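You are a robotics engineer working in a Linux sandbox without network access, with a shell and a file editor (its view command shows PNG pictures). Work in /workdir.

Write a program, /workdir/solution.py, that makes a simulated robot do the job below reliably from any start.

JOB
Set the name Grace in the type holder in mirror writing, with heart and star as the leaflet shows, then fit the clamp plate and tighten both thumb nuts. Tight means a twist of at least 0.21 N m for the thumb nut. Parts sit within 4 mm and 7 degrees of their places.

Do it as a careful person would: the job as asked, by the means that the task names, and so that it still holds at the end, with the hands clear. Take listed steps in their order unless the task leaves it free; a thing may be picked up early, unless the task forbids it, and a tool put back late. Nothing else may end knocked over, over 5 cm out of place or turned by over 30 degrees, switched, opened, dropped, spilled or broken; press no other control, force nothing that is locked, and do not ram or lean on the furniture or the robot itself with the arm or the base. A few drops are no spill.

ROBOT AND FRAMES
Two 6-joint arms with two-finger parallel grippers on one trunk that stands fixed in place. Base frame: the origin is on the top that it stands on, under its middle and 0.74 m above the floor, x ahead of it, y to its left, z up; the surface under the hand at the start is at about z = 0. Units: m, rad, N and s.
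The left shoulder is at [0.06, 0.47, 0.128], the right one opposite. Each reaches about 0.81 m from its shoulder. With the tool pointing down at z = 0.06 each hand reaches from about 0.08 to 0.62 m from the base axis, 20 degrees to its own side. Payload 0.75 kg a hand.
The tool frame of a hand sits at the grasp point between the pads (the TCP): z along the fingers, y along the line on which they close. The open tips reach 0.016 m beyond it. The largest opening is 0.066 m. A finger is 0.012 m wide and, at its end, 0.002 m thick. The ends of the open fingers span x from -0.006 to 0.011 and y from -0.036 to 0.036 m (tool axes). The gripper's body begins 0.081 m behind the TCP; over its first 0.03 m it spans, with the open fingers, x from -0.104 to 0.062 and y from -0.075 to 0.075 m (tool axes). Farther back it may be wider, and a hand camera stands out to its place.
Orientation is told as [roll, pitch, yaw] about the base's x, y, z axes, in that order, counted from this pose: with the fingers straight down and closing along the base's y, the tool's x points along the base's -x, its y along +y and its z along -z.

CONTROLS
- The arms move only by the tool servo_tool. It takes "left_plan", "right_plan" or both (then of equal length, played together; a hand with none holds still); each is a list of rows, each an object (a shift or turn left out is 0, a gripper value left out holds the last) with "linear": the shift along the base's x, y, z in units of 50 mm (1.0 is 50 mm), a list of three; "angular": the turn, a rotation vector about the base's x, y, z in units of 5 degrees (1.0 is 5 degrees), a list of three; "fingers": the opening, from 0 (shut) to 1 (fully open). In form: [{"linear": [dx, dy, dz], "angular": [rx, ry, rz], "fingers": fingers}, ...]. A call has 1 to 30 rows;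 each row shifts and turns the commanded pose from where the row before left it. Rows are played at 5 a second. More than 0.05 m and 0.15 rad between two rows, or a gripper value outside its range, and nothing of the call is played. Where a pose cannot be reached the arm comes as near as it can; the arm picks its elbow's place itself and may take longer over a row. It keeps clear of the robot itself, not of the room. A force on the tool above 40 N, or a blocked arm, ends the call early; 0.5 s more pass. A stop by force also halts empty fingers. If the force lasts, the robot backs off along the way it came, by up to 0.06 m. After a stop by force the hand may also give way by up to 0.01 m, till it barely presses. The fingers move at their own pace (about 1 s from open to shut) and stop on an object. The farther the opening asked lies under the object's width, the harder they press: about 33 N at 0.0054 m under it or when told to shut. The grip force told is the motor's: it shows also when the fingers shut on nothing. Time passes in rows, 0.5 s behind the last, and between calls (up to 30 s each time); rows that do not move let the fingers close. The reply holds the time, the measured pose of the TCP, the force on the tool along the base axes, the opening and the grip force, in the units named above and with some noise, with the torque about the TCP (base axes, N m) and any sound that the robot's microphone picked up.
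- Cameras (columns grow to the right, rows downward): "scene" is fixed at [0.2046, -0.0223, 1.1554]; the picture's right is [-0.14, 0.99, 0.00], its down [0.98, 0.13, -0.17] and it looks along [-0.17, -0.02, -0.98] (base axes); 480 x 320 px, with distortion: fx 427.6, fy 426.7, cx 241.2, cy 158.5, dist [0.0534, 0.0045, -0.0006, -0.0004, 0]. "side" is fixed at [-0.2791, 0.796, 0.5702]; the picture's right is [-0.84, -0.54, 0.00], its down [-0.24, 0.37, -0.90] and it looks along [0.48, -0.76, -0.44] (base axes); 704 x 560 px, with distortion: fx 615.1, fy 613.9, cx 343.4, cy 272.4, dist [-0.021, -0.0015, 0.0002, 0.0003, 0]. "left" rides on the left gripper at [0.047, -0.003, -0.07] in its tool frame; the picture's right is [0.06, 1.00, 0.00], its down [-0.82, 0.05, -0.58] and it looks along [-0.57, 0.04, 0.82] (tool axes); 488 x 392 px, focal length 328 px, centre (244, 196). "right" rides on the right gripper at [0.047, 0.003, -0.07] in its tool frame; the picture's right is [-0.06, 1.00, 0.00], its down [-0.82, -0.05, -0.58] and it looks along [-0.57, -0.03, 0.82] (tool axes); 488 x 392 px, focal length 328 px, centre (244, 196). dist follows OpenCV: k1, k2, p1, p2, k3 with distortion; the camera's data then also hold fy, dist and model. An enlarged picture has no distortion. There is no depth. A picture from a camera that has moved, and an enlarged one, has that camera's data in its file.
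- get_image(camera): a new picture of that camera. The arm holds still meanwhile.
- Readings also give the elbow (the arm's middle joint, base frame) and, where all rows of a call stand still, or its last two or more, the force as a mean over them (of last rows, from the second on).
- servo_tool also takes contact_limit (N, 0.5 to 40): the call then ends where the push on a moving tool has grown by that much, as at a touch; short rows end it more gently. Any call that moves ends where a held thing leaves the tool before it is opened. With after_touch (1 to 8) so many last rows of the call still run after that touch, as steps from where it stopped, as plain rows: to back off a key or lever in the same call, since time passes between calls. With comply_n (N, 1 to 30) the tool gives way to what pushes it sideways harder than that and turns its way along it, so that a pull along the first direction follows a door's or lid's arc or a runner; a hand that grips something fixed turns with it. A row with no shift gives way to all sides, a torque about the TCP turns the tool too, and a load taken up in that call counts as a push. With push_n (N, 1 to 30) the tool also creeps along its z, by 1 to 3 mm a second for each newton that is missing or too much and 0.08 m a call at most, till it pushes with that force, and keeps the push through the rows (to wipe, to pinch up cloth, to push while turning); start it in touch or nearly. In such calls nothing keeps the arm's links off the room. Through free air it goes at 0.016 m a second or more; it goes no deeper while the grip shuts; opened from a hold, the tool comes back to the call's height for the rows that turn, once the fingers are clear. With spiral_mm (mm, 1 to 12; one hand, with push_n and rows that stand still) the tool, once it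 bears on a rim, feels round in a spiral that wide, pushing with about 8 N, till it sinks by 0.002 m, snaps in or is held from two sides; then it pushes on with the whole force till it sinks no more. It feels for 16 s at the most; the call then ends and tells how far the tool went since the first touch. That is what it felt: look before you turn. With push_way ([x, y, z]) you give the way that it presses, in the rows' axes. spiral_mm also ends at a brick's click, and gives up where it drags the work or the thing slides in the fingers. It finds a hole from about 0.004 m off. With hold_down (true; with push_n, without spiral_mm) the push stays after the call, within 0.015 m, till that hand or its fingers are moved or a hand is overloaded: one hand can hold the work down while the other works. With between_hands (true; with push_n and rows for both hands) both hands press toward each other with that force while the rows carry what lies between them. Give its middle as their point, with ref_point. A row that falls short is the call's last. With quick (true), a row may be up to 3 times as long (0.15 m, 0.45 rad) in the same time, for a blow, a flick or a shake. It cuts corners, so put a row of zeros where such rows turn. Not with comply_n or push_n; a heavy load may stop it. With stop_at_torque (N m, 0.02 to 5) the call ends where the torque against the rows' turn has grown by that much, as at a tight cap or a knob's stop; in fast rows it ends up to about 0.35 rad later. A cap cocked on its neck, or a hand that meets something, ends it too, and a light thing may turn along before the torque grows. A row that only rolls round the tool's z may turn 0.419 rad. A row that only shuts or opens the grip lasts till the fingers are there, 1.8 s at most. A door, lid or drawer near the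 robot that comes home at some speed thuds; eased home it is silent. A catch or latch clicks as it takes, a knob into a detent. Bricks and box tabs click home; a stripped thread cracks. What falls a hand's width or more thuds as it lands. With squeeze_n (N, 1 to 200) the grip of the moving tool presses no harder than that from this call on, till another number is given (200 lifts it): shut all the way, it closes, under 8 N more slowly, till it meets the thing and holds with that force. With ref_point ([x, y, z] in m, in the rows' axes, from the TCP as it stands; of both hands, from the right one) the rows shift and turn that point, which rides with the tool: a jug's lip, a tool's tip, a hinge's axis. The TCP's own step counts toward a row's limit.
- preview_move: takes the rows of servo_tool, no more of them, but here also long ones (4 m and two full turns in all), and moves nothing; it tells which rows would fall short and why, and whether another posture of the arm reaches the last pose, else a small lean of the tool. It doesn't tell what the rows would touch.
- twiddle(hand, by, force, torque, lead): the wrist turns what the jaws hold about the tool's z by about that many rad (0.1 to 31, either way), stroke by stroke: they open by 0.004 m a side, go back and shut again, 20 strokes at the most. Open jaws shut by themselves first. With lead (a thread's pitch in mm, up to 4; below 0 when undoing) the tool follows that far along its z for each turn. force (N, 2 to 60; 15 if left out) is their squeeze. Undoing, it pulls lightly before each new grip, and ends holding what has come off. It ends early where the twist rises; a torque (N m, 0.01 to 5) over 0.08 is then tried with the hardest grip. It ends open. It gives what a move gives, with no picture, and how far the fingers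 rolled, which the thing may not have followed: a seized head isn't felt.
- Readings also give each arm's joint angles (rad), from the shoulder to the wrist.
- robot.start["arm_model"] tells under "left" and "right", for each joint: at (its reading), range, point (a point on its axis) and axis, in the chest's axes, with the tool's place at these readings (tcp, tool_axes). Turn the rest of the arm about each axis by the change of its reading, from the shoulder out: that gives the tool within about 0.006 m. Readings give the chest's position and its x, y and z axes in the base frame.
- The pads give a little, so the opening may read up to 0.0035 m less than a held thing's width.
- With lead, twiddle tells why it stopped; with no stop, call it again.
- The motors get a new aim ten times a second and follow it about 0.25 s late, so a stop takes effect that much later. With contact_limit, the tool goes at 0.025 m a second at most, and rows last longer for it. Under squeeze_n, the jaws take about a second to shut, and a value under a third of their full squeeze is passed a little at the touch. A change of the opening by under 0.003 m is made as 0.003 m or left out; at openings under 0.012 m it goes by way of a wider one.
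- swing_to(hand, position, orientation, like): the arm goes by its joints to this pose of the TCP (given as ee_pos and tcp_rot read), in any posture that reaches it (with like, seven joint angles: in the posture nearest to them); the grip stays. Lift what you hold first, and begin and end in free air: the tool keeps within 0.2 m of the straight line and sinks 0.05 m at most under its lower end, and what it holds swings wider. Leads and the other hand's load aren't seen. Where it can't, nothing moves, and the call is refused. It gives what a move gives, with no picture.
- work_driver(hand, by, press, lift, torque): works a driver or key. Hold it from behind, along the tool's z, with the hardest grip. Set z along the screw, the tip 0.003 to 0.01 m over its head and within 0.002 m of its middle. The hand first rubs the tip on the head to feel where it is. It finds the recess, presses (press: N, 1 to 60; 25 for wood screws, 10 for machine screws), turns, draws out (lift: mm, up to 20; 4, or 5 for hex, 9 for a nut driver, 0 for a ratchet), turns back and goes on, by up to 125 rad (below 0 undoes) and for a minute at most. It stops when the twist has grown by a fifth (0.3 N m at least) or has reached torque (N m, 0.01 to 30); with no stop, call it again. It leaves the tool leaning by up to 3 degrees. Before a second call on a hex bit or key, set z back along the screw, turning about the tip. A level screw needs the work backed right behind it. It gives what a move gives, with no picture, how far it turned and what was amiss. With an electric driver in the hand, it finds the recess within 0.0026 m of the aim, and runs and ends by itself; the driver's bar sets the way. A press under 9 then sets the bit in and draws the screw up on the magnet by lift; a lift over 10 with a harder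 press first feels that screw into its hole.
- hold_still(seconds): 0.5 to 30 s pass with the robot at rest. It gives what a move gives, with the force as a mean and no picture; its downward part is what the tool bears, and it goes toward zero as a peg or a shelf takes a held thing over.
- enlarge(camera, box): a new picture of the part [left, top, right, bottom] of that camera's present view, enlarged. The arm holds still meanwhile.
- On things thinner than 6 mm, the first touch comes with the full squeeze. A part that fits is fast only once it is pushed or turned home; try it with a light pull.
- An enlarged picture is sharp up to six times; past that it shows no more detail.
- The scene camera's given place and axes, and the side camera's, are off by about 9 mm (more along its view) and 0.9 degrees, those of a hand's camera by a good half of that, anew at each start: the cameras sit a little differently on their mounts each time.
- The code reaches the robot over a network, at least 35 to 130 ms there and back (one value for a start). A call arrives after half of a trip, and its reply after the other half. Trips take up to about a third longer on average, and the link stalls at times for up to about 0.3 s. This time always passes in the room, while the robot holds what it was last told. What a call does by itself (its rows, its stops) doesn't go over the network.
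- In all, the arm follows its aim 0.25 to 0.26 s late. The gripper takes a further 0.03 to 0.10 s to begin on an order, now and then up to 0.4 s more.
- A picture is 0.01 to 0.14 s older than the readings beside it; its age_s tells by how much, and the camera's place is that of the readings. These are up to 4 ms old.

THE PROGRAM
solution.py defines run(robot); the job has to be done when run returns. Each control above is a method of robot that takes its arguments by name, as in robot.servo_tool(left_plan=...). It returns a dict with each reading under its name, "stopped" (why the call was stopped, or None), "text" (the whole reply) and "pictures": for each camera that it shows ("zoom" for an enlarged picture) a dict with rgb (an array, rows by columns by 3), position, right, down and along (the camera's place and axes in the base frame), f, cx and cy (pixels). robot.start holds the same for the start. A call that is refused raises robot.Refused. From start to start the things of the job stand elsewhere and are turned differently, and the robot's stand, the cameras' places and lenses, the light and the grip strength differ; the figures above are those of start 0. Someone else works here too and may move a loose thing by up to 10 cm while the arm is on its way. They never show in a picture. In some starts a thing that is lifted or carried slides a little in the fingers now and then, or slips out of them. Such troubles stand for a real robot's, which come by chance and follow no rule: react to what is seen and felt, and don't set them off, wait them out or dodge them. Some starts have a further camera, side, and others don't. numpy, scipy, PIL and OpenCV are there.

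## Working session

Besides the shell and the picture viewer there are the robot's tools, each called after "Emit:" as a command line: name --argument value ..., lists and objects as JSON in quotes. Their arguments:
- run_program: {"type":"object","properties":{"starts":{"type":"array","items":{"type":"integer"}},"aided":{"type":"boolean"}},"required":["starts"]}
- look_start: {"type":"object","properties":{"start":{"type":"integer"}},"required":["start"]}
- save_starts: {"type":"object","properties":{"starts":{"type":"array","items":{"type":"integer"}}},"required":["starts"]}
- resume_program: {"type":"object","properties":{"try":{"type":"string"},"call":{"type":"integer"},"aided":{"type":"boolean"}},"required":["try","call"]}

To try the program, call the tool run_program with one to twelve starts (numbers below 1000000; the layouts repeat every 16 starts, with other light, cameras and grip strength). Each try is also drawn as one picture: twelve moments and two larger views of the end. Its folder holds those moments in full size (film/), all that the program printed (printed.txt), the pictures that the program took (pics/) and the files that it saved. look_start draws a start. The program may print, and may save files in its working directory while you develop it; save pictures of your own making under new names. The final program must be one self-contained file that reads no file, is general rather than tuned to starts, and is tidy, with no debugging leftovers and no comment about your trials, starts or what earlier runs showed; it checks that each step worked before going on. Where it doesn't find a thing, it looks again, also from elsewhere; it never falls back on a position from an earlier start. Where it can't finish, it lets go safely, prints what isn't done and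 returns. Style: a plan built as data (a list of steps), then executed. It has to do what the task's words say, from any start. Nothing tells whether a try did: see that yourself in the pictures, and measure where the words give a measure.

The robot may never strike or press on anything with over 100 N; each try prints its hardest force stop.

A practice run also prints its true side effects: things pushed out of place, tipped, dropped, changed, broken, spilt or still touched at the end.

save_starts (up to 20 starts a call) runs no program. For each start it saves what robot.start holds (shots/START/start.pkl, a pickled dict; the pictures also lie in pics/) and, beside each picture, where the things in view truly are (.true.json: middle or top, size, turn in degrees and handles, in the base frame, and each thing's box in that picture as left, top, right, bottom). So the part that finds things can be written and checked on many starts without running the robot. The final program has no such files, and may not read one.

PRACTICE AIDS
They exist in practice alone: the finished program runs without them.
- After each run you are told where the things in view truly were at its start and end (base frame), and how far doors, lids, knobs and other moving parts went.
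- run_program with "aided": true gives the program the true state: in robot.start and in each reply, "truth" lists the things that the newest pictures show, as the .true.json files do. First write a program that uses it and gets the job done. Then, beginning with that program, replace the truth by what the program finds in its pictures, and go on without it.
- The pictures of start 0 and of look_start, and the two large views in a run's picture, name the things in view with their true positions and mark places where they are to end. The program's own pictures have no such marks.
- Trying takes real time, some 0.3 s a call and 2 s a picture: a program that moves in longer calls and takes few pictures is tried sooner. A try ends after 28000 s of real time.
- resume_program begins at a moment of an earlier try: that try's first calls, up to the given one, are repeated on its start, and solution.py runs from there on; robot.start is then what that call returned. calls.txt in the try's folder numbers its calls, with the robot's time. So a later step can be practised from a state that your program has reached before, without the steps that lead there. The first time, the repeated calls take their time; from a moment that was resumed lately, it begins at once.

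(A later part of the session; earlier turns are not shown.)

```bash
cd /workdir && cat src/10_geometry.py src/20_shapes.py src/30_vision.py
```

```text
import math
from collections import namedtuple
from contextlib import suppress

import cv2
import numpy as np
from scipy.linalg import block_diag
from scipy.spatial.transform import Rotation

MM = 1e-3
DEG = math.pi / 180
X, Y, Z = np.eye(3)


# ------------------------------------------------------------------ poses (4 x 4 matrices)

def frame(turn=np.eye(3), place=(0, 0, 0)):
    pose = np.eye(4)
    pose[:3, :3], pose[:3, 3] = turn, place
    return pose


def shift(x=0.0, y=0.0, z=0.0):
    return frame(place=(x, y, z))


def spin(axis, angle):
    return frame(Rotation.from_rotvec(np.multiply(axis, angle)).as_matrix())


def level(place, yaw):
    """The pose of something that stands upright."""
    return shift(*place) @ spin(Z, yaw)


def twist(step):
    """The pose made of a shift and a rotation vector."""
    return frame(Rotation.from_rotvec(step[3:]).as_matrix(), step[:3])


def untwist(pose):
    return np.r_[pose[:3, 3], Rotation.from_matrix(pose[:3, :3]).as_rotvec()]


def invert(pose):
    return frame(pose[:3, :3].T, -pose[:3, :3].T @ pose[:3, 3])


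def apply(pose, points):
    return np.asarray(points) @ pose[:3, :3].T + pose[:3, 3]


def gap(start, end):
    """Shift and rotation vector from one pose to another, along the outer axes."""
    return np.r_[end[:3, 3] - start[:3, 3], Rotation.from_matrix(end[:3, :3] @ start[:3, :3].T).as_rotvec()]


def moved(pose, step):
    """The pose after a shift and a turn along the outer axes."""
    return frame(Rotation.from_rotvec(step[3:]).as_matrix() @ pose[:3, :3], pose[:3, 3] + step[:3])


def squared(axes):
    """The rotation matrix nearest to these three axes."""
    u, _, v = np.linalg.svd(np.transpose(axes))
    return u @ v


def yaw_of(pose):
    return math.atan2(pose[1, 0], pose[0, 0])


def unit(vectors):
    return vectors / (np.linalg.norm(vectors, axis=-1, keepdims=True) + 1e-12)


def spread(xyz, rpy):
    """The covariance of a pose, from standard deviations in millimetres and degrees."""
    return np.diag(np.r_[np.multiply(xyz, MM) * np.ones(3), np.multiply(rpy, DEG) * np.ones(3)] ** 2)


# ------------------------------------------------------------------ edge models

# An edge is a row of sample points. Each holds its place, the normals of the two faces that meet there, the mix
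# of colours that rises across it toward the second normal (zero: any change), and whether it shows only as outline.
ANY, DARK, BRIGHT = np.zeros(3), np.ones(3) / 1.7, -np.ones(3) / 1.7
BRASS, GLYPH, INLAY = np.array([(-0.4, -0.4, 0.8), (0, 0, -1), (0.8, 0.6, 0)])


def edge(start, end, first, second, tone, outline, pitch):
    count = max(1, round(math.dist(start, end) / pitch))
    places = np.linspace(start, end, 2 * count + 1)[1::2]
    return np.c_[places, np.tile(np.r_[first, second, tone, outline], (count, 1))]


def sides_of(polygon):
    """Ends and outward normal of each side of a counter-clockwise polygon."""
    for a, b in zip(polygon, np.roll(polygon, -1, axis=0)):
        yield a, b, unit(np.array([b[1] - a[1], a[0] - b[0], 0]))


def rim(polygon, z, tone, pitch, outline=False, face=Z):
    return np.vstack([edge((*a, z), (*b, z), face, out, tone, outline, pitch) for a, b, out in sides_of(polygon)])


def uprights(polygon, low, high, tone, pitch):
    sides = list(sides_of(polygon))
    return np.vstack([edge((*a, low), (*a, high), before[2], out, tone, True, pitch)
                      for before, (a, _, out) in zip(np.roll(np.array(sides, object), 1, axis=0), sides)])


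def prism(polygon, low, high, tone, pitch):
    """The outline of an upright prism."""
    return np.vstack([rim(polygon, high, tone, pitch, True), rim(polygon, low, tone, pitch, True, -Z),
                      uprights(polygon, low, high, tone, pitch)])


def oblong(length, width):
    return np.array([(-1, -1), (1, -1), (1, 1), (-1, 1)]) * (length / 2, width / 2)


def ring(radius, x=0.0, corners=24):
    angles = np.arange(corners) * 2 * math.pi / corners
    return np.c_[x + radius * np.cos(angles), radius * np.sin(angles)]


def block(length, width, low, high, x=0.0, y=0.0):
    return np.array([(x - length / 2, y - width / 2, low), (x + length / 2, y + width / 2, high)])


def walls(outer, inner, low, high):
    """Four blocks round an oblong opening."""
    end, side = (outer[0] - inner[0]) / 2, (outer[1] - inner[1]) / 2
    return ([block(end, outer[1], low, high, x=s * (inner[0] + end) / 2) for s in (-1, 1)]
            + [block(outer[0], side, low, high, y=s * (inner[1] + side) / 2) for s in (-1, 1)])


def screened(points, eye, blocks):
    """Which points lie behind one of the blocks, seen from the eye."""
    if not len(blocks):
        return np.zeros(len(points), bool)
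    ray = eye - points
    ray = np.where(abs(ray) < 1e-9, 1e-9, ray)[:, None]
    low, high = (blocks[:, 0] + 0.15 * MM - points[:, None]) / ray, (blocks[:, 1] - 0.15 * MM - points[:, None]) / ray
    enter, leave = np.minimum(low, high).max(2), np.maximum(low, high).min(2)
    return ((enter < leave) & (leave > 0) & (enter < 1)).any(1)


class Shape:
    """A thing's edges and solid blocks in its own frame; `top` is the level at which it is searched for."""

    def __init__(self, edges, blocks=(), top=0.0, grain=MM):
        table = np.vstack(edges)
        self.points, self.first, self.second, self.tone = (table[:, i:i + 3] for i in (0, 3, 6, 9))
        self.outline = table[:, 12] > 0
        self.ways = unit(np.cross(self.first, self.second))
        self.blocks, self.top, self.grain = np.array(blocks), top, grain
        self.radius = np.linalg.norm(self.points[:, :2], axis=1).max()

    def visible(self, eye):
        """The indices of the edge points that show from the eye."""
        ray = eye - self.points
        one, two = (self.first * ray).sum(1) > 0, (self.second * ray).sum(1) > 0
        index = np.flatnonzero(np.where(self.outline, one != two, one | two))
        return index[~screened(self.points[index], eye, self.blocks)]


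# ------------------------------------------------------------------ pictures

Fit = namedtuple("Fit", "pose share count information")


class View:
    """One picture as a pinhole camera. Poses given to it are in that camera's frame."""

    def __init__(self, shot):
        self.rgb, self.focal = shot["rgb"], shot["f"]
        self.centre = np.array([shot["cx"], shot["cy"]]) - 0.5
        if "dist" in shot:
            lens = [np.array([[shot["f"], 0, self.centre[0]], [0, f, self.centre[1]], [0, 0, 1]])
                    for f in (shot["fy"], shot["f"])]
            self.rgb = cv2.undistort(self.rgb, lens[0], np.array(shot["dist"], float), None, lens[1])
        self.told = frame(squared([shot["right"], shot["down"], shot["along"]]), shot["position"])
        self.image = cv2.GaussianBlur(self.rgb.astype(np.float32), (0, 0), 0.8)
        self.clear = np.zeros(self.rgb.shape[:2], np.uint8)
        self.clear[3:-3, 3:-3] = 1

    def project(self, points):
        return points[..., :2] / np.maximum(points[..., 2:], 5 * MM) * self.focal + self.centre

    def blank(self, points):
        """Leave out the part of the picture that a convex body covers."""
        hull = cv2.convexHull(np.clip(self.project(points), -2e4, 2e4).astype(np.int32))
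        cv2.fillConvexPoly(self.clear, hull, 0)
        cv2.polylines(self.clear, [hull], True, 0, 7)

    def sample(self, pixels, layer=None):
        pixels = np.clip(pixels, -9, 9999).astype(np.float32)
        return cv2.remap(self.image if layer is None else layer, pixels[..., 0], pixels[..., 1], cv2.INTER_LINEAR)

    def shows(self, pixels):
        cells = np.clip(np.round(pixels), 0, np.array(self.clear.shape[::-1]) - 1).astype(int)
        return self.clear[cells[..., 1], cells[..., 0]] > 0

    def trace(self, shape, pose, screens=()):
        """Index, pixel and outward normal of each edge point of the shape that this picture should show."""
        eye = invert(pose)[:3, 3]
        index = shape.visible(eye)
        points = apply(pose, shape.points[index])
        keep = self.shows(self.project(points))
        for other, place in screens:
            keep &= ~screened(apply(invert(place), points), invert(place)[:3, 3], other.blocks)
        index, points = index[keep], points[keep]
        across = np.cross(shape.points[index] - eye, shape.ways[index])
        across *= np.sign((across * shape.second[index]).sum(1))[:, None]
        return index, self.project(points), unit((across @ pose[:3, :3].T)[:, :2])

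    def edges_near(self, pixels, normals, tones, reach):
        """How far along each normal the clearest edge lies, and its strength."""
        steps = np.arange(-reach - 1, reach + 1.1, 0.5)
        line = pixels[:, None] + normals[:, None] * steps[:, None]
        aside = normals[:, None, ::-1] * (1.5, -1.5)
        colours = sum(self.sample(line + k * aside) for k in (-1, 0, 1)) / 3
        rise = colours[:, 2:] - colours[:, :-2]
        strength = np.where(tones.any(1)[:, None], np.einsum("ijk,ik->ij", rise, tones), np.linalg.norm(rise, axis=2))
        strength = strength / (colours.mean((1, 2))[:, None] + 40) * self.shows(line[:, 1:-1])
        before, peak, after = strength[:, :-2], strength[:, 1:-1], strength[:, 2:]
        merit = np.sqrt(np.maximum(peak, 0)) * (peak >= before) * (peak >= after)
        best = np.arange(len(pixels)), (merit * np.exp(-0.5 * (steps[2:-2] / reach) ** 2)).argmax(1)
        bend = np.minimum(before[best] - 2 * peak[best] + after[best], -1e-9)
        return steps[2:-2][best[1]] + np.clip((before[best] - after[best]) / bend / 4, -0.5, 0.5), merit[best] ** 2

    def flatten(self, plane, size, grain):
        """The picture as it lies on the xy plane of a frame, and where it is clear."""
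        corner = plane @ shift(*(1 - np.array(size)) / 2 * grain)
        rays = np.c_[corner[:3, :2] * grain, corner[:3, 3]]
        onto = np.r_[self.focal * rays[:2] + np.outer(self.centre, rays[2]), rays[2:]]
        ahead = np.add.outer(rays[2, 1] * np.arange(size[1]), rays[2, 0] * np.arange(size[0])) > -rays[2, 2]
        blur = 0.4 * grain * self.focal / np.linalg.norm(plane[:3, 3])
        image = cv2.GaussianBlur(self.image, (0, 0), blur) if blur > 0.7 else self.image
        return (cv2.warpPerspective(image, onto, size, flags=cv2.WARP_INVERSE_MAP | cv2.INTER_LINEAR),
                (cv2.warpPerspective(self.clear, onto, size, flags=cv2.WARP_INVERSE_MAP) > 0) & ahead)


FAINTEST_EDGE = 0.018


def fit(shape, view, guess, doubt, screens=(), reach=1.5 * MM, start=None):
    """Lay the shape's edges on those of the picture. `doubt` is the guess's covariance along the shape's own axes;
    `screens` are (shape, pose) pairs of things that may stand in front; `reach` is how far off the start may be."""
    pose, firmness = guess if start is None else start, np.linalg.inv(doubt)
    for stage in (1, 0.6, 0.35, 0.2, 0.1, 0):
        index, pixels, normals = view.trace(shape, pose, screens)
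        if len(index) < 12:
            return Fit(guess, 0.0, 0, np.zeros((6, 6)))
        own = shape.points[index]
        span = np.clip(stage * reach * view.focal / np.median(apply(pose, own)[:, 2]), 2, 30)
        offset, strength = view.edges_near(pixels, normals, shape.tone[index], round(span))
        lines = (normals * (pixels - view.centre)).sum(1) + offset
        weight = (strength > FAINTEST_EDGE) * np.minimum(strength / (4 * FAINTEST_EDGE), 1)
        for narrowing in (1, 0.6, 0.4, 0.3):
            points = apply(pose, own)
            along = (normals * points[:, :2]).sum(1) * view.focal / points[:, 2]
            slope = np.c_[normals * view.focal, -along] / points[:, 2:] @ pose[:3, :3]
            slope, miss = np.c_[slope, np.cross(own, slope)], lines - along
            trust = weight / (1 + (miss / (narrowing * span)) ** 2) ** 2 * min(1, 100 / len(own)) / (span / 2) ** 2
            information = slope.T * trust @ slope
            pull = slope.T @ (trust * miss) - firmness @ untwist(invert(guess) @ pose)
            pose = pose @ twist(np.linalg.solve(information + firmness, pull))
    count = int(((abs(miss) < 1) & (weight > 0)).sum())
    return Fit(pose, count / len(index), count, information)


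def edge_maps(colours, clear):
    """Direction of the edges in a flattened picture: as rise of brightness, and doubled for edges of any kind."""
    gx, gy = (cv2.Sobel(np.log(colours + 20), cv2.CV_32F, *order) / 8 for order in ((1, 0), (0, 1)))
    rise = np.dstack([gx.mean(2), gy.mean(2)])
    doubled = np.dstack([(gx * gx - gy * gy).mean(2), (2 * gx * gy).mean(2)])
    maps = np.dstack([rise / (np.linalg.norm(rise, axis=2, keepdims=True) + 0.04),
                      doubled / (np.linalg.norm(doubled, axis=2, keepdims=True) + 0.02 ** 2)])
    return maps * cv2.erode(clear.astype(np.uint8), np.ones((3, 3), np.uint8))[..., None]


def search(shape, view, guess, radius, variants, screens=(), keep=4):
    """The poses that match best when the variants of the guess slide over its plane by up to the radius."""
    plane = guess @ shift(z=shape.top)
    half = math.ceil(1.15 * shape.radius / shape.grain)
    slide = math.ceil(radius / shape.grain)
    maps = edge_maps(*view.flatten(plane, (2 * (half + slide) + 1,) * 2, shape.grain))
    eye, peaks = invert(plane)[:3, 3], []
    for pose in variants:
        index = shape.visible(invert(pose)[:3, 3])
        index = index[shape.points[index, 2] > shape.top - 0.3 * shape.radius]
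        for other, place in screens:
            index = index[~screened(apply(invert(place) @ pose, shape.points[index]), invert(place)[:3, 3], other.blocks)]
        onto = invert(plane) @ pose
        rays = apply(onto, shape.points[index]) - eye
        across = np.cross(rays, shape.ways[index] @ onto[:3, :3].T)
        nx, ny = unit(across[:, :2] * np.sign((across * (shape.second[index] @ onto[:3, :3].T)).sum(1))[:, None]).T
        sign = np.sign(shape.tone[index].sum(1))
        marks = np.c_[sign * nx, sign * ny, (sign == 0) * (nx * nx - ny * ny), (sign == 0) * 2 * nx * ny]
        cells = np.round((eye - rays * eye[2] / rays[:, 2:])[:, :2] / shape.grain).astype(int) + half
        inside = ((cells >= 0) & (cells <= 2 * half)).all(1)
        stencil = np.zeros((2 * half + 1, 2 * half + 1, 4), np.float32)
        np.add.at(stencil, (cells[inside, 1], cells[inside, 0]), marks[inside] / max(len(index), 1))
        scores = cv2.matchTemplate(maps, cv2.GaussianBlur(stencil, (0, 0), 0.7), cv2.TM_CCORR)
        for _ in range(2):
            _, score, _, cell = cv2.minMaxLoc(scores)
            peaks.append((score, plane @ shift(*(np.subtract(cell, slide) * shape.grain)) @ onto))
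            cv2.circle(scores, cell, 4, -1, -1)
    return sorted(peaks, key=lambda peak: -peak[0])[:keep]


def variants_of(shape, guess, turn, roll, rise):
    """The guess turned about its z and its x, and moved along the line of sight, by up to these amounts."""
    def steps(limit, step):
        count = math.ceil(limit / step - 0.5)
        return np.linspace(-limit, limit, 2 * count + 1) if count > 0 else [0.0]
    fineness = 2.2 * shape.grain / shape.radius
    top = apply(guess, shape.top * Z)
    return [shift(*(unit(top) * depth)) @ guess @ spin(Z, yaw) @ spin(X, tilt) for yaw in steps(turn, fineness)
            for tilt in steps(roll, 13 * DEG) for depth in steps(rise, 2 * fineness * np.linalg.norm(top))]


def locate(shape, view, guess, doubt, screens=()):
    """The best fit of the shape anywhere that the doubt about the guess allows."""
    sigma = np.sqrt(np.diag(doubt))
    radius, starts = 3 * np.linalg.norm(sigma[:3]) / 1.4, [guess]
    if radius > 2.5 * shape.grain:
        variants = variants_of(shape, guess, min(2.5 * sigma[5], math.pi), 2 * sigma[3], 2 * sigma[2])
        starts += [pose for _, pose in search(shape, view, guess, radius, variants, screens)]
    reach = min(radius, 2.5 * shape.grain)
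    return max((fit(shape, view, guess, doubt, screens, reach, start) for start in starts), key=lambda found: found.count)
```

```bash
cd /workdir && cat src/40_parts.py | cut -c1-220; cat src/60_arm.py; sed -n 125,150p src/80_job.py
```

```text
# ------------------------------------------------------------------ the parts

# Each type's face seen from above, in tenths of a millimetre: the outline, then its holes.
GLYPHS = {
    "A": "-16,82 -68,-67 -70,-69 -80,-72 -80,-81 -16,-82 -13,-79 -15,-72 -31,-69 -17,-30 -15,-28 37,-28 40,-29 "
         "52,-69 34,-72 34,-82 42,-82 80,-82 80,-72 69,-69 68,-66 16,81 / 10,54 13,51 33,-10 34,-14 -10,-14 "
         "-12,-12",
    "B": "66,82 -18,82 -36,77 -46,70 -51,64 -55,52 -55,33 -46,16 -30,6 -43,3 -58,-6 -65,-21 -66,-35 -64,-51 "
         "-59,-61 -49,-72 -36,-78 -16,-82 66,-80 66,-74 65,-71 50,-68 48,66 49,69 65,72 66,75 / 13,-2 15,-8 "
         "15,-65 11,-67 -17,-67 -25,-60 -30,-50 -32,-29 -29,-17 -24,-9 -13,-2 / -10,67 -1,68 14,68 15,14 13,12 "
         "-4,12 -11,14 -16,18 -20,26 -21,43 -19,59",
    "C": "-64,75 -67,71 -67,38 -65,35 -56,35 -54,59 -39,66 -17,69 0,66 12,60 21,50 28,33 30,17 31,-10 28,-31 "
         "21,-49 8,-62 -6,-68 -29,-68 -50,-61 -55,-56 -59,-32 -61,-30 -69,-31 -69,-71 -54,-76 -35,-80 -4,-82 "
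         "21,-77 41,-67 59,-48 69,-20 69,9 66,27 62,41 53,56 37,71 10,81 -25,82",
    "E": "-54,81 -54,43 -52,40 -45,40 -41,65 -38,67 9,68 12,66 12,9 -22,9 -26,25 -35,26 -36,-24 -26,-24 -23,-7 "
         "10,-6 12,-65 10,-68 -45,-67 -47,-64 -53,-36 -62,-36 -61,-80 -59,-82 61,-82 62,-78 62,-72 45,-69 "
         "45,67 62,72 62,80 60,82",
    "G": "-57,73 -57,70 -58,36 -48,36 -45,55 -42,59 -22,68 1,69 15,65 22,60 29,53 36,37 40,18 40,-11 35,-38 "
         "25,-56 13,-65 0,-68 -14,-68 -28,-64 -28,-22 -28,-19 -12,-16 -10,-14 -11,-7 -76,-6 -76,-16 -62,-19 "
         "-62,-71 -34,-79 5,-82 29,-78 50,-67 65,-49 73,-30 75,-14 76,3 73,26 68,41 59,57 40,73 17,81 0,82 "
         "-25,81",
    "K": "82,80 11,82 11,75 13,72 28,69 30,7 -33,68 -22,73 -22,81 -70,81 -70,72 -54,70 -15,31 -7,22 -69,-68 "
         "-82,-72 -82,-81 -35,-82 11,-13 18,-4 30,-15 29,-67 9,-72 9,-82 82,-82 82,-72 65,-69 64,-65 63,68 "
         "66,69 82,72",
    "R": "73,82 -6,82 -24,77 -39,68 -47,54 -50,40 -49,22 -42,3 -24,-10 -58,-69 -73,-72 -73,-81 -29,-82 5,-17 "
         "8,-13 21,-12 24,-14 24,-67 22,-69 7,-72 6,-80 9,-82 72,-82 72,-72 57,-69 56,67 58,69 72,72 / -8,65 "
         "3,68 22,68 24,66 24,3 21,1 -2,2 -10,7 -15,13 -18,29 -18,47 -15,58",
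    "heart": "55,82 33,82 29,81 10,69 0,51 -2,53 -11,69 -30,82 -55,81 -71,69 -77,63 -85,38 -76,10 -57,-14 -12,-59 "
             "0,-79 13,-57 56,-15 77,9 85,39 77,65",
    "star": "-89,20 -87,17 -40,-21 -56,-83 0,-50 55,-82 56,-79 41,-21 89,18 25,25 1,81 -2,78 -25,25",
}
TYPE_FOOT, TYPE_BODY, TYPE_SHOULDER, TYPE_NECK, TYPE_HEIGHT = np.multiply((26, 20.8, 7, 21.2, 23), MM)
HOLDER_SIZE, HOLDER_LEVEL = (231 * MM, 48.4 * MM), 26 * MM
SLOT_SIZE, SLOT_DEPTH = (127 * MM, 27.5 * MM), 8 * MM
STUD_OFFSET, STUD_RADIUS, STUD_HEIGHT = 97.5 * MM, 3 * MM, 16 * MM
PLATE_SIZE, PLATE_WINDOW, PLATE_HEIGHT = (230.7 * MM, 43.7 * MM), (129.6 * MM, 22.7 * MM), 5 * MM
NUT_RADIUS, NUT_HUB, NUT_HEIGHT = 14 * MM, 5 * MM, 16 * MM
CASE_FLOOR, FINGER_TIP = 5 * MM, 16.75 * MM


def type_shape(glyph):
    """Origin under the foot, x along the row, y toward the top of the letter."""
    loops = [np.array([corner.split(",") for corner in loop.split()], float) * MM / 10 for loop in glyph.split("/")]
    width = np.ptp(loops[0][:, 0]) + 2.6 * MM
    foot, body = oblong(width, TYPE_FOOT), oblong(width, TYPE_BODY)
    feet = prism(foot, 0, TYPE_SHOULDER, BRASS, MM)
    edges = [rim(loop, TYPE_HEIGHT, GLYPH, MM) for loop in loops]
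    edges += [rim(oblong(width - 1.2 * MM, TYPE_BODY - 1.2 * MM), TYPE_NECK, INLAY, MM),
              uprights(body, TYPE_SHOULDER, TYPE_NECK, BRASS, MM),
              feet[(feet[:, 2] < TYPE_SHOULDER) | (abs(feet[:, 1]) > TYPE_BODY / 2)]]
    shape = Shape(edges, [block(width, TYPE_FOOT, 0, TYPE_SHOULDER), block(width, TYPE_BODY, 0, TYPE_NECK)],
                  TYPE_HEIGHT, 0.6 * MM)
    shape.width, shape.loops = width, loops
    return shape


def holder_shape():
    """Origin in the middle of the top face, x toward the handle."""
    edges = [rim(oblong(*HOLDER_SIZE), 0, ANY, 2 * MM), rim(oblong(*SLOT_SIZE)[::-1], 0, ANY, 1.5 * MM)]
    for x in (-STUD_OFFSET, STUD_OFFSET):
        edges.append(uprights(ring(STUD_RADIUS, x), MM, STUD_HEIGHT - MM, ANY, MM))
    return Shape(edges, walls(HOLDER_SIZE, SLOT_SIZE, -20 * MM, 0), 0, 1.5 * MM)


def plate_shape():
    """Origin in the middle of the lower face, x along its length."""
    sill = rim(oblong(*PLATE_WINDOW)[::-1], 0, DARK, 2 * MM, True, -Z)
    edges = [prism(oblong(*PLATE_SIZE), 0, PLATE_HEIGHT, DARK, 2 * MM), sill[abs(sill[:, 1]) < 10 * MM],
             rim(oblong(*PLATE_WINDOW)[::-1], PLATE_HEIGHT, ANY, 2 * MM)]
    edges += [rim(ring(3.7 * MM, x, 12)[::-1], PLATE_HEIGHT, ANY, 2 * MM) for x in (-STUD_OFFSET, STUD_OFFSET)]
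    return Shape(edges, walls(PLATE_SIZE, PLATE_WINDOW, 0, PLATE_HEIGHT), PLATE_HEIGHT, 1.5 * MM)


def nut_shape():
    """Origin under the hub."""
    chamfer = 0.7 * MM
    lobes, low, high = ring(1, corners=36) * np.tile([[NUT_RADIUS], [NUT_RADIUS - chamfer]], (18, 1)), NUT_HUB, NUT_HEIGHT
    edges = [rim(lobes, high - chamfer, -GLYPH, MM, True), rim(lobes, low + chamfer, ANY, MM, True, -Z),
             uprights(ring(NUT_RADIUS - chamfer / 2), low + chamfer, high - chamfer, ANY, MM),
             rim(ring(3.3 * MM)[::-1], high, BRIGHT, MM)]
    blocks = [block(26.6 * MM * math.cos(angle), 26.6 * MM * math.sin(angle), low, high) for angle in (0.3, 0.62, 0.95, 1.27)]
    return Shape(edges, blocks, high, 0.8 * MM)


def stud_shape():
    """What shows of a stud above the plate. Origin at its foot."""
    edges = [uprights(ring(STUD_RADIUS), PLATE_HEIGHT + MM, STUD_HEIGHT - 4 * MM, BRIGHT, 0.3 * MM),
             rim(ring(2 * MM), STUD_HEIGHT, ANY, MM)]
    return Shape(edges, (), STUD_HEIGHT, 0.5 * MM)


def finger_shape(opening):
    """The outline of both fingers as their own camera sees it, in the tool's frame."""
    eye, edges = np.array([47, 0, -70]) * MM, []
    for side in (-1, 1):
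        for start, end, outward, pitch in (((7, 0, 16.75), (-1, 0, 16.75), -side * Y, 0.5),
                                           ((-3, 0.25, 14.3), (-24.2, 6.15, -44), -side * Y, 2),
                                           ((8.5, 4.2, 12.4), (14.1, 15.9, -15), X + Z, 1.5)):
            a, b = (np.multiply(point, (MM, side * MM, MM)) + side * opening / 2 * Y for point in (start, end))
            normal = unit(np.cross(b - a, eye - a))
            facing = np.cross(normal, unit(b - a))
            edges.append(edge(a, b, facing * np.sign(facing @ (eye - a)), normal * np.sign(normal @ outward),
                              DARK, False, pitch * MM))
    return Shape(edges)


def finger_bodies(opening):
    """Corners of the convex bodies that make up the fingers, in the tool's frame."""
    blade = [(7.9, 0, 17), (-2.1, 0, 17), (8.3, 3.8, 13.4), (-24, 6, -44), (18, 24, -34), (-24, 30, -44), (18, 6, -40)]
    root = [(x, y, z) for x in (-10, 23) for y in (5, 45) for z in (-37, -50)]
    return [np.multiply(body, (MM, side * MM, MM)) + side * opening / 2 * Y for side in (-1, 1) for body in (blade, root)]


TYPES = {name: type_shape(glyph) for name, glyph in GLYPHS.items()}
HOLDER, PLATE, NUT, STUD = holder_shape(), plate_shape(), nut_shape(), stud_shape()


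# ------------------------------------------------------------------ the arms

DOWN = frame(np.diag([-1.0, 1.0, -1.0]))
JOINTS = [0, 1, 3, 4, 5, 6]
# How far friction holds each joint behind its command, and how much that grows with the hand's radius.
FRICTION_LAG, LAG_GROWTH = np.array([(2.5, 7.5, 5.5, 2, 3.5, 1.8), (0, 27, 0, 0, 0, 0)]) * 1e-3
SMALLEST_TURN, MOST_SAG = 1.5e-3, 0.08
LOCAL_ERROR = spread(1, 0.3)
FULL_OPENING = 66 * MM
FAST, SLOW = 28 * MM, 6 * MM
NEAREST, REACH = 0.158, 0.56


class Trouble(Exception):
    """A step did not work as meant."""


class Arm:
    """An arm with its gripper and camera. Poses given to it are true ones, as far as the map knows them.
    `command` is the pose that the robot was last told, `sag` how far the joints come to rest short of it."""

    def __init__(self, robot, world, side):
        self.robot, self.world, self.side = robot, world, side
        model, chest = robot.start["arm_model"][side], np.array(robot.start["chest position"])
        self.zero = np.array(model["at"])[JOINTS]
        self.pivots, self.axes = np.array(model["point"])[JOINTS] + chest, unit(np.array(model["axis"])[JOINTS])
        self.rest = frame(squared(model["tool_axes"]), model["tcp"] + chest)
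        self.shoulder = self.pivots[1] * (1, 1, 0)
        offsets, reach = np.diag((np.array([2, 1.5, 1.5, 3, 2.5, 2.5]) * DEG) ** 2), self.chain(self.zero)[1][:3]
        world.enter((side, "joints"), np.linalg.inv(np.linalg.inv(offsets) + reach.T @ reach / (5 * MM) ** 2))
        world.enter((side, "tool"), spread(3, 0.3))
        world.enter((side, "local"), LOCAL_ERROR)
        self.note(robot.start)
        self.command = level(self.reading[:3, 3], yaw_of(self.reading @ DOWN)) @ DOWN
        self.aim, self.sag = self.angles, self.solve(self.command, self.angles, true=False) - self.angles
        self.told_mount = invert(self.reading) @ View(robot.start["pictures"][side]).told
        self.mount = self.told_mount
        self.load, self.hold, self.adrift = None, np.eye(4), False

    def chain(self, angles):
        """The tool's pose at these joint angles, and its Jacobian."""
        turns = Rotation.from_rotvec(self.axes * (angles - self.zero)[:, None]).as_matrix()
        pose, axes, pivots = np.eye(4), [], []
        for turn, axis, pivot in zip(turns, self.axes, self.pivots):
            axes.append(pose[:3, :3] @ axis)
            pivots.append(apply(pose, pivot))
            pose = pose @ frame(turn, pivot - turn @ pivot)
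        pose = pose @ self.rest
        return pose, np.c_[np.cross(axes, pose[:3, 3] - pivots), axes].T

    def lever(self, pose, jacobian):
        return {"joints": jacobian, "tool": np.kron(np.eye(2), pose[:3, :3]), "local": np.eye(6)}

    def solve(self, pose, angles, true=True):
        """The joint readings, near the given ones, at which the tool has this true (or read) pose."""
        for _ in range(30):
            reading, jacobian = self.chain(angles)
            miss = gap(moved(reading, true * self.world.error_of(self.side, self.lever(reading, jacobian))), pose)
            step = np.linalg.solve(jacobian.T @ jacobian + 1e-6 * np.eye(6), jacobian.T @ miss)
            angles = angles + step * 0.3 / max(0.3, abs(step).max())
            if abs(step).max() < 1e-4:
                break
        return angles

    def note(self, reply):
        turn = Rotation.from_euler("xyz", reply[self.side + "_tcp_rot"]).as_matrix()
        self.reading = frame(turn, reply[self.side + "_ee_pos"]) @ DOWN
        self.angles = self.solve(self.reading, np.array(reply[self.side + "_joint angles"])[JOINTS], true=False)
        self.opening = reply[self.side + "_gripper_width"]
        self.force = np.linalg.norm(reply[self.side + "_ft_force"])
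        self.torque = -self.reading[:3, 2] @ reply[self.side + "_ft_torque"]

    @property
    def pose(self):
        return moved(self.reading, self.world.error_of(self.side, self.lever(*self.chain(self.angles))))

    @property
    def wrist(self):
        """The point of the wrist's axis that lies beside the tool's origin, in the tool's frame."""
        return shift(*-self.world.errors[self.world.slots[self.side, "tool"]][:2])

    def doubt(self, name, pose):
        """How far off a thing would seem to be, as a standard deviation, with the tool at this pose."""
        reading, jacobian = self.chain(self.solve(pose, self.angles))
        sight = Sight(None, self.side, reading, self.lever(reading, jacobian), self.mount)
        return math.sqrt(np.diag(self.world.expect(name, sight)[1])[:3].max())

    def polar(self, pose):
        """Radius, bearing and height about the shoulder's axis, and the tool's turn relative to that bearing."""
        x, y, z = pose[:3, 3] - self.shoulder
        bearing = math.atan2(y, x)
        return np.r_[math.hypot(x, y), bearing, z, untwist(spin(Z, -bearing) @ pose @ DOWN)[3:]]

    def from_polar(self, polar):
        return level(self.shoulder, polar[1]) @ twist(np.r_[polar[0], 0, polar[2:]]) @ DOWN

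    def path(self, poses, pace):
        """The pose for each row of a move through these poses, sweeping round the shoulder."""
        path = [self.pose]
        for pose in poses:
            start, end = self.polar(path[-1]), self.polar(pose)
            turn = np.linalg.norm(end[3:] - start[3:] + Z * (end[1] - start[1]))
            count = max(1, math.ceil(np.linalg.norm(gap(path[-1], pose)[:3]) / pace), math.ceil(turn / 0.12))
            path += [self.from_polar(polar) for polar in np.linspace(start, end, count + 1)[1:]]
        return path[1:]

    def reaches(self, *poses):
        """Whether the arm can go through these poses with something to spare."""
        if not NEAREST < self.polar(poses[-1] @ shift(z=-0.1))[0] < REACH:
            return False
        angles, readings = self.angles, []
        for pose in self.path(poses, 80 * MM):
            angles = self.solve(pose, angles)
            readings.append(self.chain(angles + self.sag)[0])
        readings = [self.command] + readings[::-math.ceil(len(readings) / 30)][::-1]
        rows = [row_of(gap(*pair)) for pair in zip(readings, readings[1:])]
        try:
            return "every row is in reach" in self.robot.preview_move(**{self.side + "_plan": rows})["text"]
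        except self.robot.Refused:
            return False

    def move(self, *poses, pace=FAST, opening=None, touching=False):
        """Go through the poses. Each joint is led by its lag, given time to arrive and then left slack.
        Raises Trouble if the robot ends the move early."""
        if self.adrift:
            self.settle()
        before, self.aim, commands, heading = self.reading, self.angles, [], np.zeros(6)
        for pose in self.path(poses, pace):
            last, self.aim = self.aim, self.solve(pose, self.aim)
            change = np.clip((self.aim - last) / SMALLEST_TURN, -1, 1)
            heading = np.where(change * heading > 0, np.clip(heading + change, -1, 1), change)
            commands.append(self.aim + (FRICTION_LAG + LAG_GROWTH * self.polar(pose)[0]) * heading)
        stopped = self.play(self.rows(commands + [commands[-1]] * (2 if pace > SLOW else 1) + [self.aim], opening))
        way, miss = gap(before, self.reading), gap(self.chain(self.aim)[0], self.reading)
        kept = math.exp(-np.linalg.norm(way[:3]) / 0.4 - np.linalg.norm(way[3:]) / 3 - 0.05 * touching)
        self.world.fade((self.side, "local"), kept, LOCAL_ERROR)
        if stopped:
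            raise Trouble(f"the {self.side} arm was stopped: {stopped}")
        if not touching:
            astray = np.linalg.norm(miss[:3]) > 5 * MM or np.linalg.norm(miss[3:]) > DEG
            self.sag = np.clip(self.sag + (self.aim - self.angles) * (1 if astray else 0.5), -MOST_SAG, MOST_SAG)

    def settle(self):
        """Tell the robot outright the pose that it is in, so that its command is known again."""
        command = self.chain(self.angles + self.sag)[0]
        turn = Rotation.from_matrix((command @ DOWN)[:3, :3]).as_euler("xyz")
        with suppress(self.robot.Refused):
            self.note(self.robot.swing_to(hand=self.side, position=command[:3, 3].tolist(), orientation=turn.tolist(),
                                          like=np.insert(self.angles, 2, 0).tolist()))
            self.command, self.adrift = command, False

    def roll(self, angle, **options):
        """Turn the wrist alone, about the tool's z."""
        halves = [self.aim + np.eye(6)[5] * angle * part for part in (0.5, 1)]
        self.aim = halves[1]
        if self.play(self.rows(halves, turn=0.44 if "quick" in options else 0.148), **options):
            self.aim = np.r_[halves[1][:5], self.angles[5]]

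    def grip(self, opening):
        self.play([row_of(np.zeros(6), opening)])

    def rows(self, commands, opening=None, turn=0.148):
        """The rows that take the joints through these angles."""
        rows = []
        for angles in commands:
            step = gap(self.command, self.chain(angles + self.sag)[0])
            parts = math.ceil(max(np.linalg.norm(step[:3]) / 0.048, np.linalg.norm(step[3:]) / turn, 1))
            rows += [row_of(step / parts, opening)] * parts
            self.command = moved(self.command, step)
        return rows

    def play(self, rows, **options):
        """Gives the reason if the robot ends the rows early. It then goes on from where the arm is."""
        for first in range(0, len(rows), 30):
            reply = self.robot.servo_tool(**{self.side + "_plan": rows[first:first + 30]}, **options)
            self.note(reply)
            if reply["stopped"] or "out of reach" in reply["text"]:
                self.aim, self.command, self.adrift = self.angles, self.chain(self.angles + self.sag / 2)[0], True
            if reply["stopped"]:
                return reply["stopped"]
        return None

    def look(self):
        view = View(self.robot.get_image(camera=self.side)["pictures"][self.side])
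        self.reading = view.told @ invert(self.told_mount)
        self.angles = self.solve(self.reading, self.angles, true=False)
        for body in finger_bodies(self.opening):
            view.blank(apply(invert(self.mount), body))
        return Sight(view, self.side, self.reading, self.lever(*self.chain(self.angles)), self.mount)

    def calibrate(self):
        """Find how the camera sits on the hand from the outline of the fingers. Tells whether that worked."""
        view, fingers = View(self.robot.get_image(camera=self.side)["pictures"][self.side]), finger_shape(self.opening)
        told = invert(self.told_mount)
        found = max((fit(fingers, view, told, spread(6, 0.35), reach=7 * MM, start=shift(x * MM, y * MM) @ told)
                     for x in (-6, 0, 6) for y in (-6, 0, 6)), key=lambda found: found.count)
        self.mount = invert(found.pose)
        return found.share > 0.8


def row_of(step, opening=None):
    row = {"linear": (step[:3] / 0.05).tolist(), "angular": (step[3:] / (5 * DEG)).tolist()}
    return row if opening is None else {**row, "fingers": min(1.0, opening / FULL_OPENING)}
        if marks[0] not in self.placed:
            self.known.discard(marks[0])
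        raise Trouble(f"{marks[0]} is not where it was")

    # -------------------------------------------------------------- moving

    def route(self, arm, pose):
        """The way to a pose of the tool: up, inward, round the shoulder, outward and down."""
        hanging = abs(arm.hold[2, 3]) + 0.1 * SHAPES[arm.load].radius if arm.load else FINGER_TIP
        start, end = (arm.polar(shift(z=max(0, TRAVEL_LEVEL + hanging - at[2, 3])) @ at) for at in (arm.pose, pose))
        trunk = arm.polar(np.eye(4))[1]
        crossing = (start[1] - trunk) * (end[1] - trunk) < 0
        between = []
        if crossing or abs(end[1] - start[1]) > 25 * DEG:
            radius = np.clip(min(start[0], end[0]), 0.2, 0.27 if crossing else REACH)
            between = [np.r_[radius, at[1], max(start[2], end[2]), at[3:]] for at in (start, end)]
        return [arm.from_polar(polar) for polar in (start, *between, end)] + [pose]

    def travel(self, arm, pose, opening=None):
        arm.move(*self.route(arm, pose), opening=opening)

    def park(self, arm, bearing=50 * DEG, height=0.12):
        """Draw the hand in to its shoulder, at a bearing that is counted toward the middle."""
        inward = -np.sign(arm.shoulder[1])
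        pose = arm.from_polar(np.array([0.21, inward * bearing, height, 0, 0, 0]))
        if math.dist(pose[:3, 3], arm.pose[:3, 3]) > 20 * MM:
```

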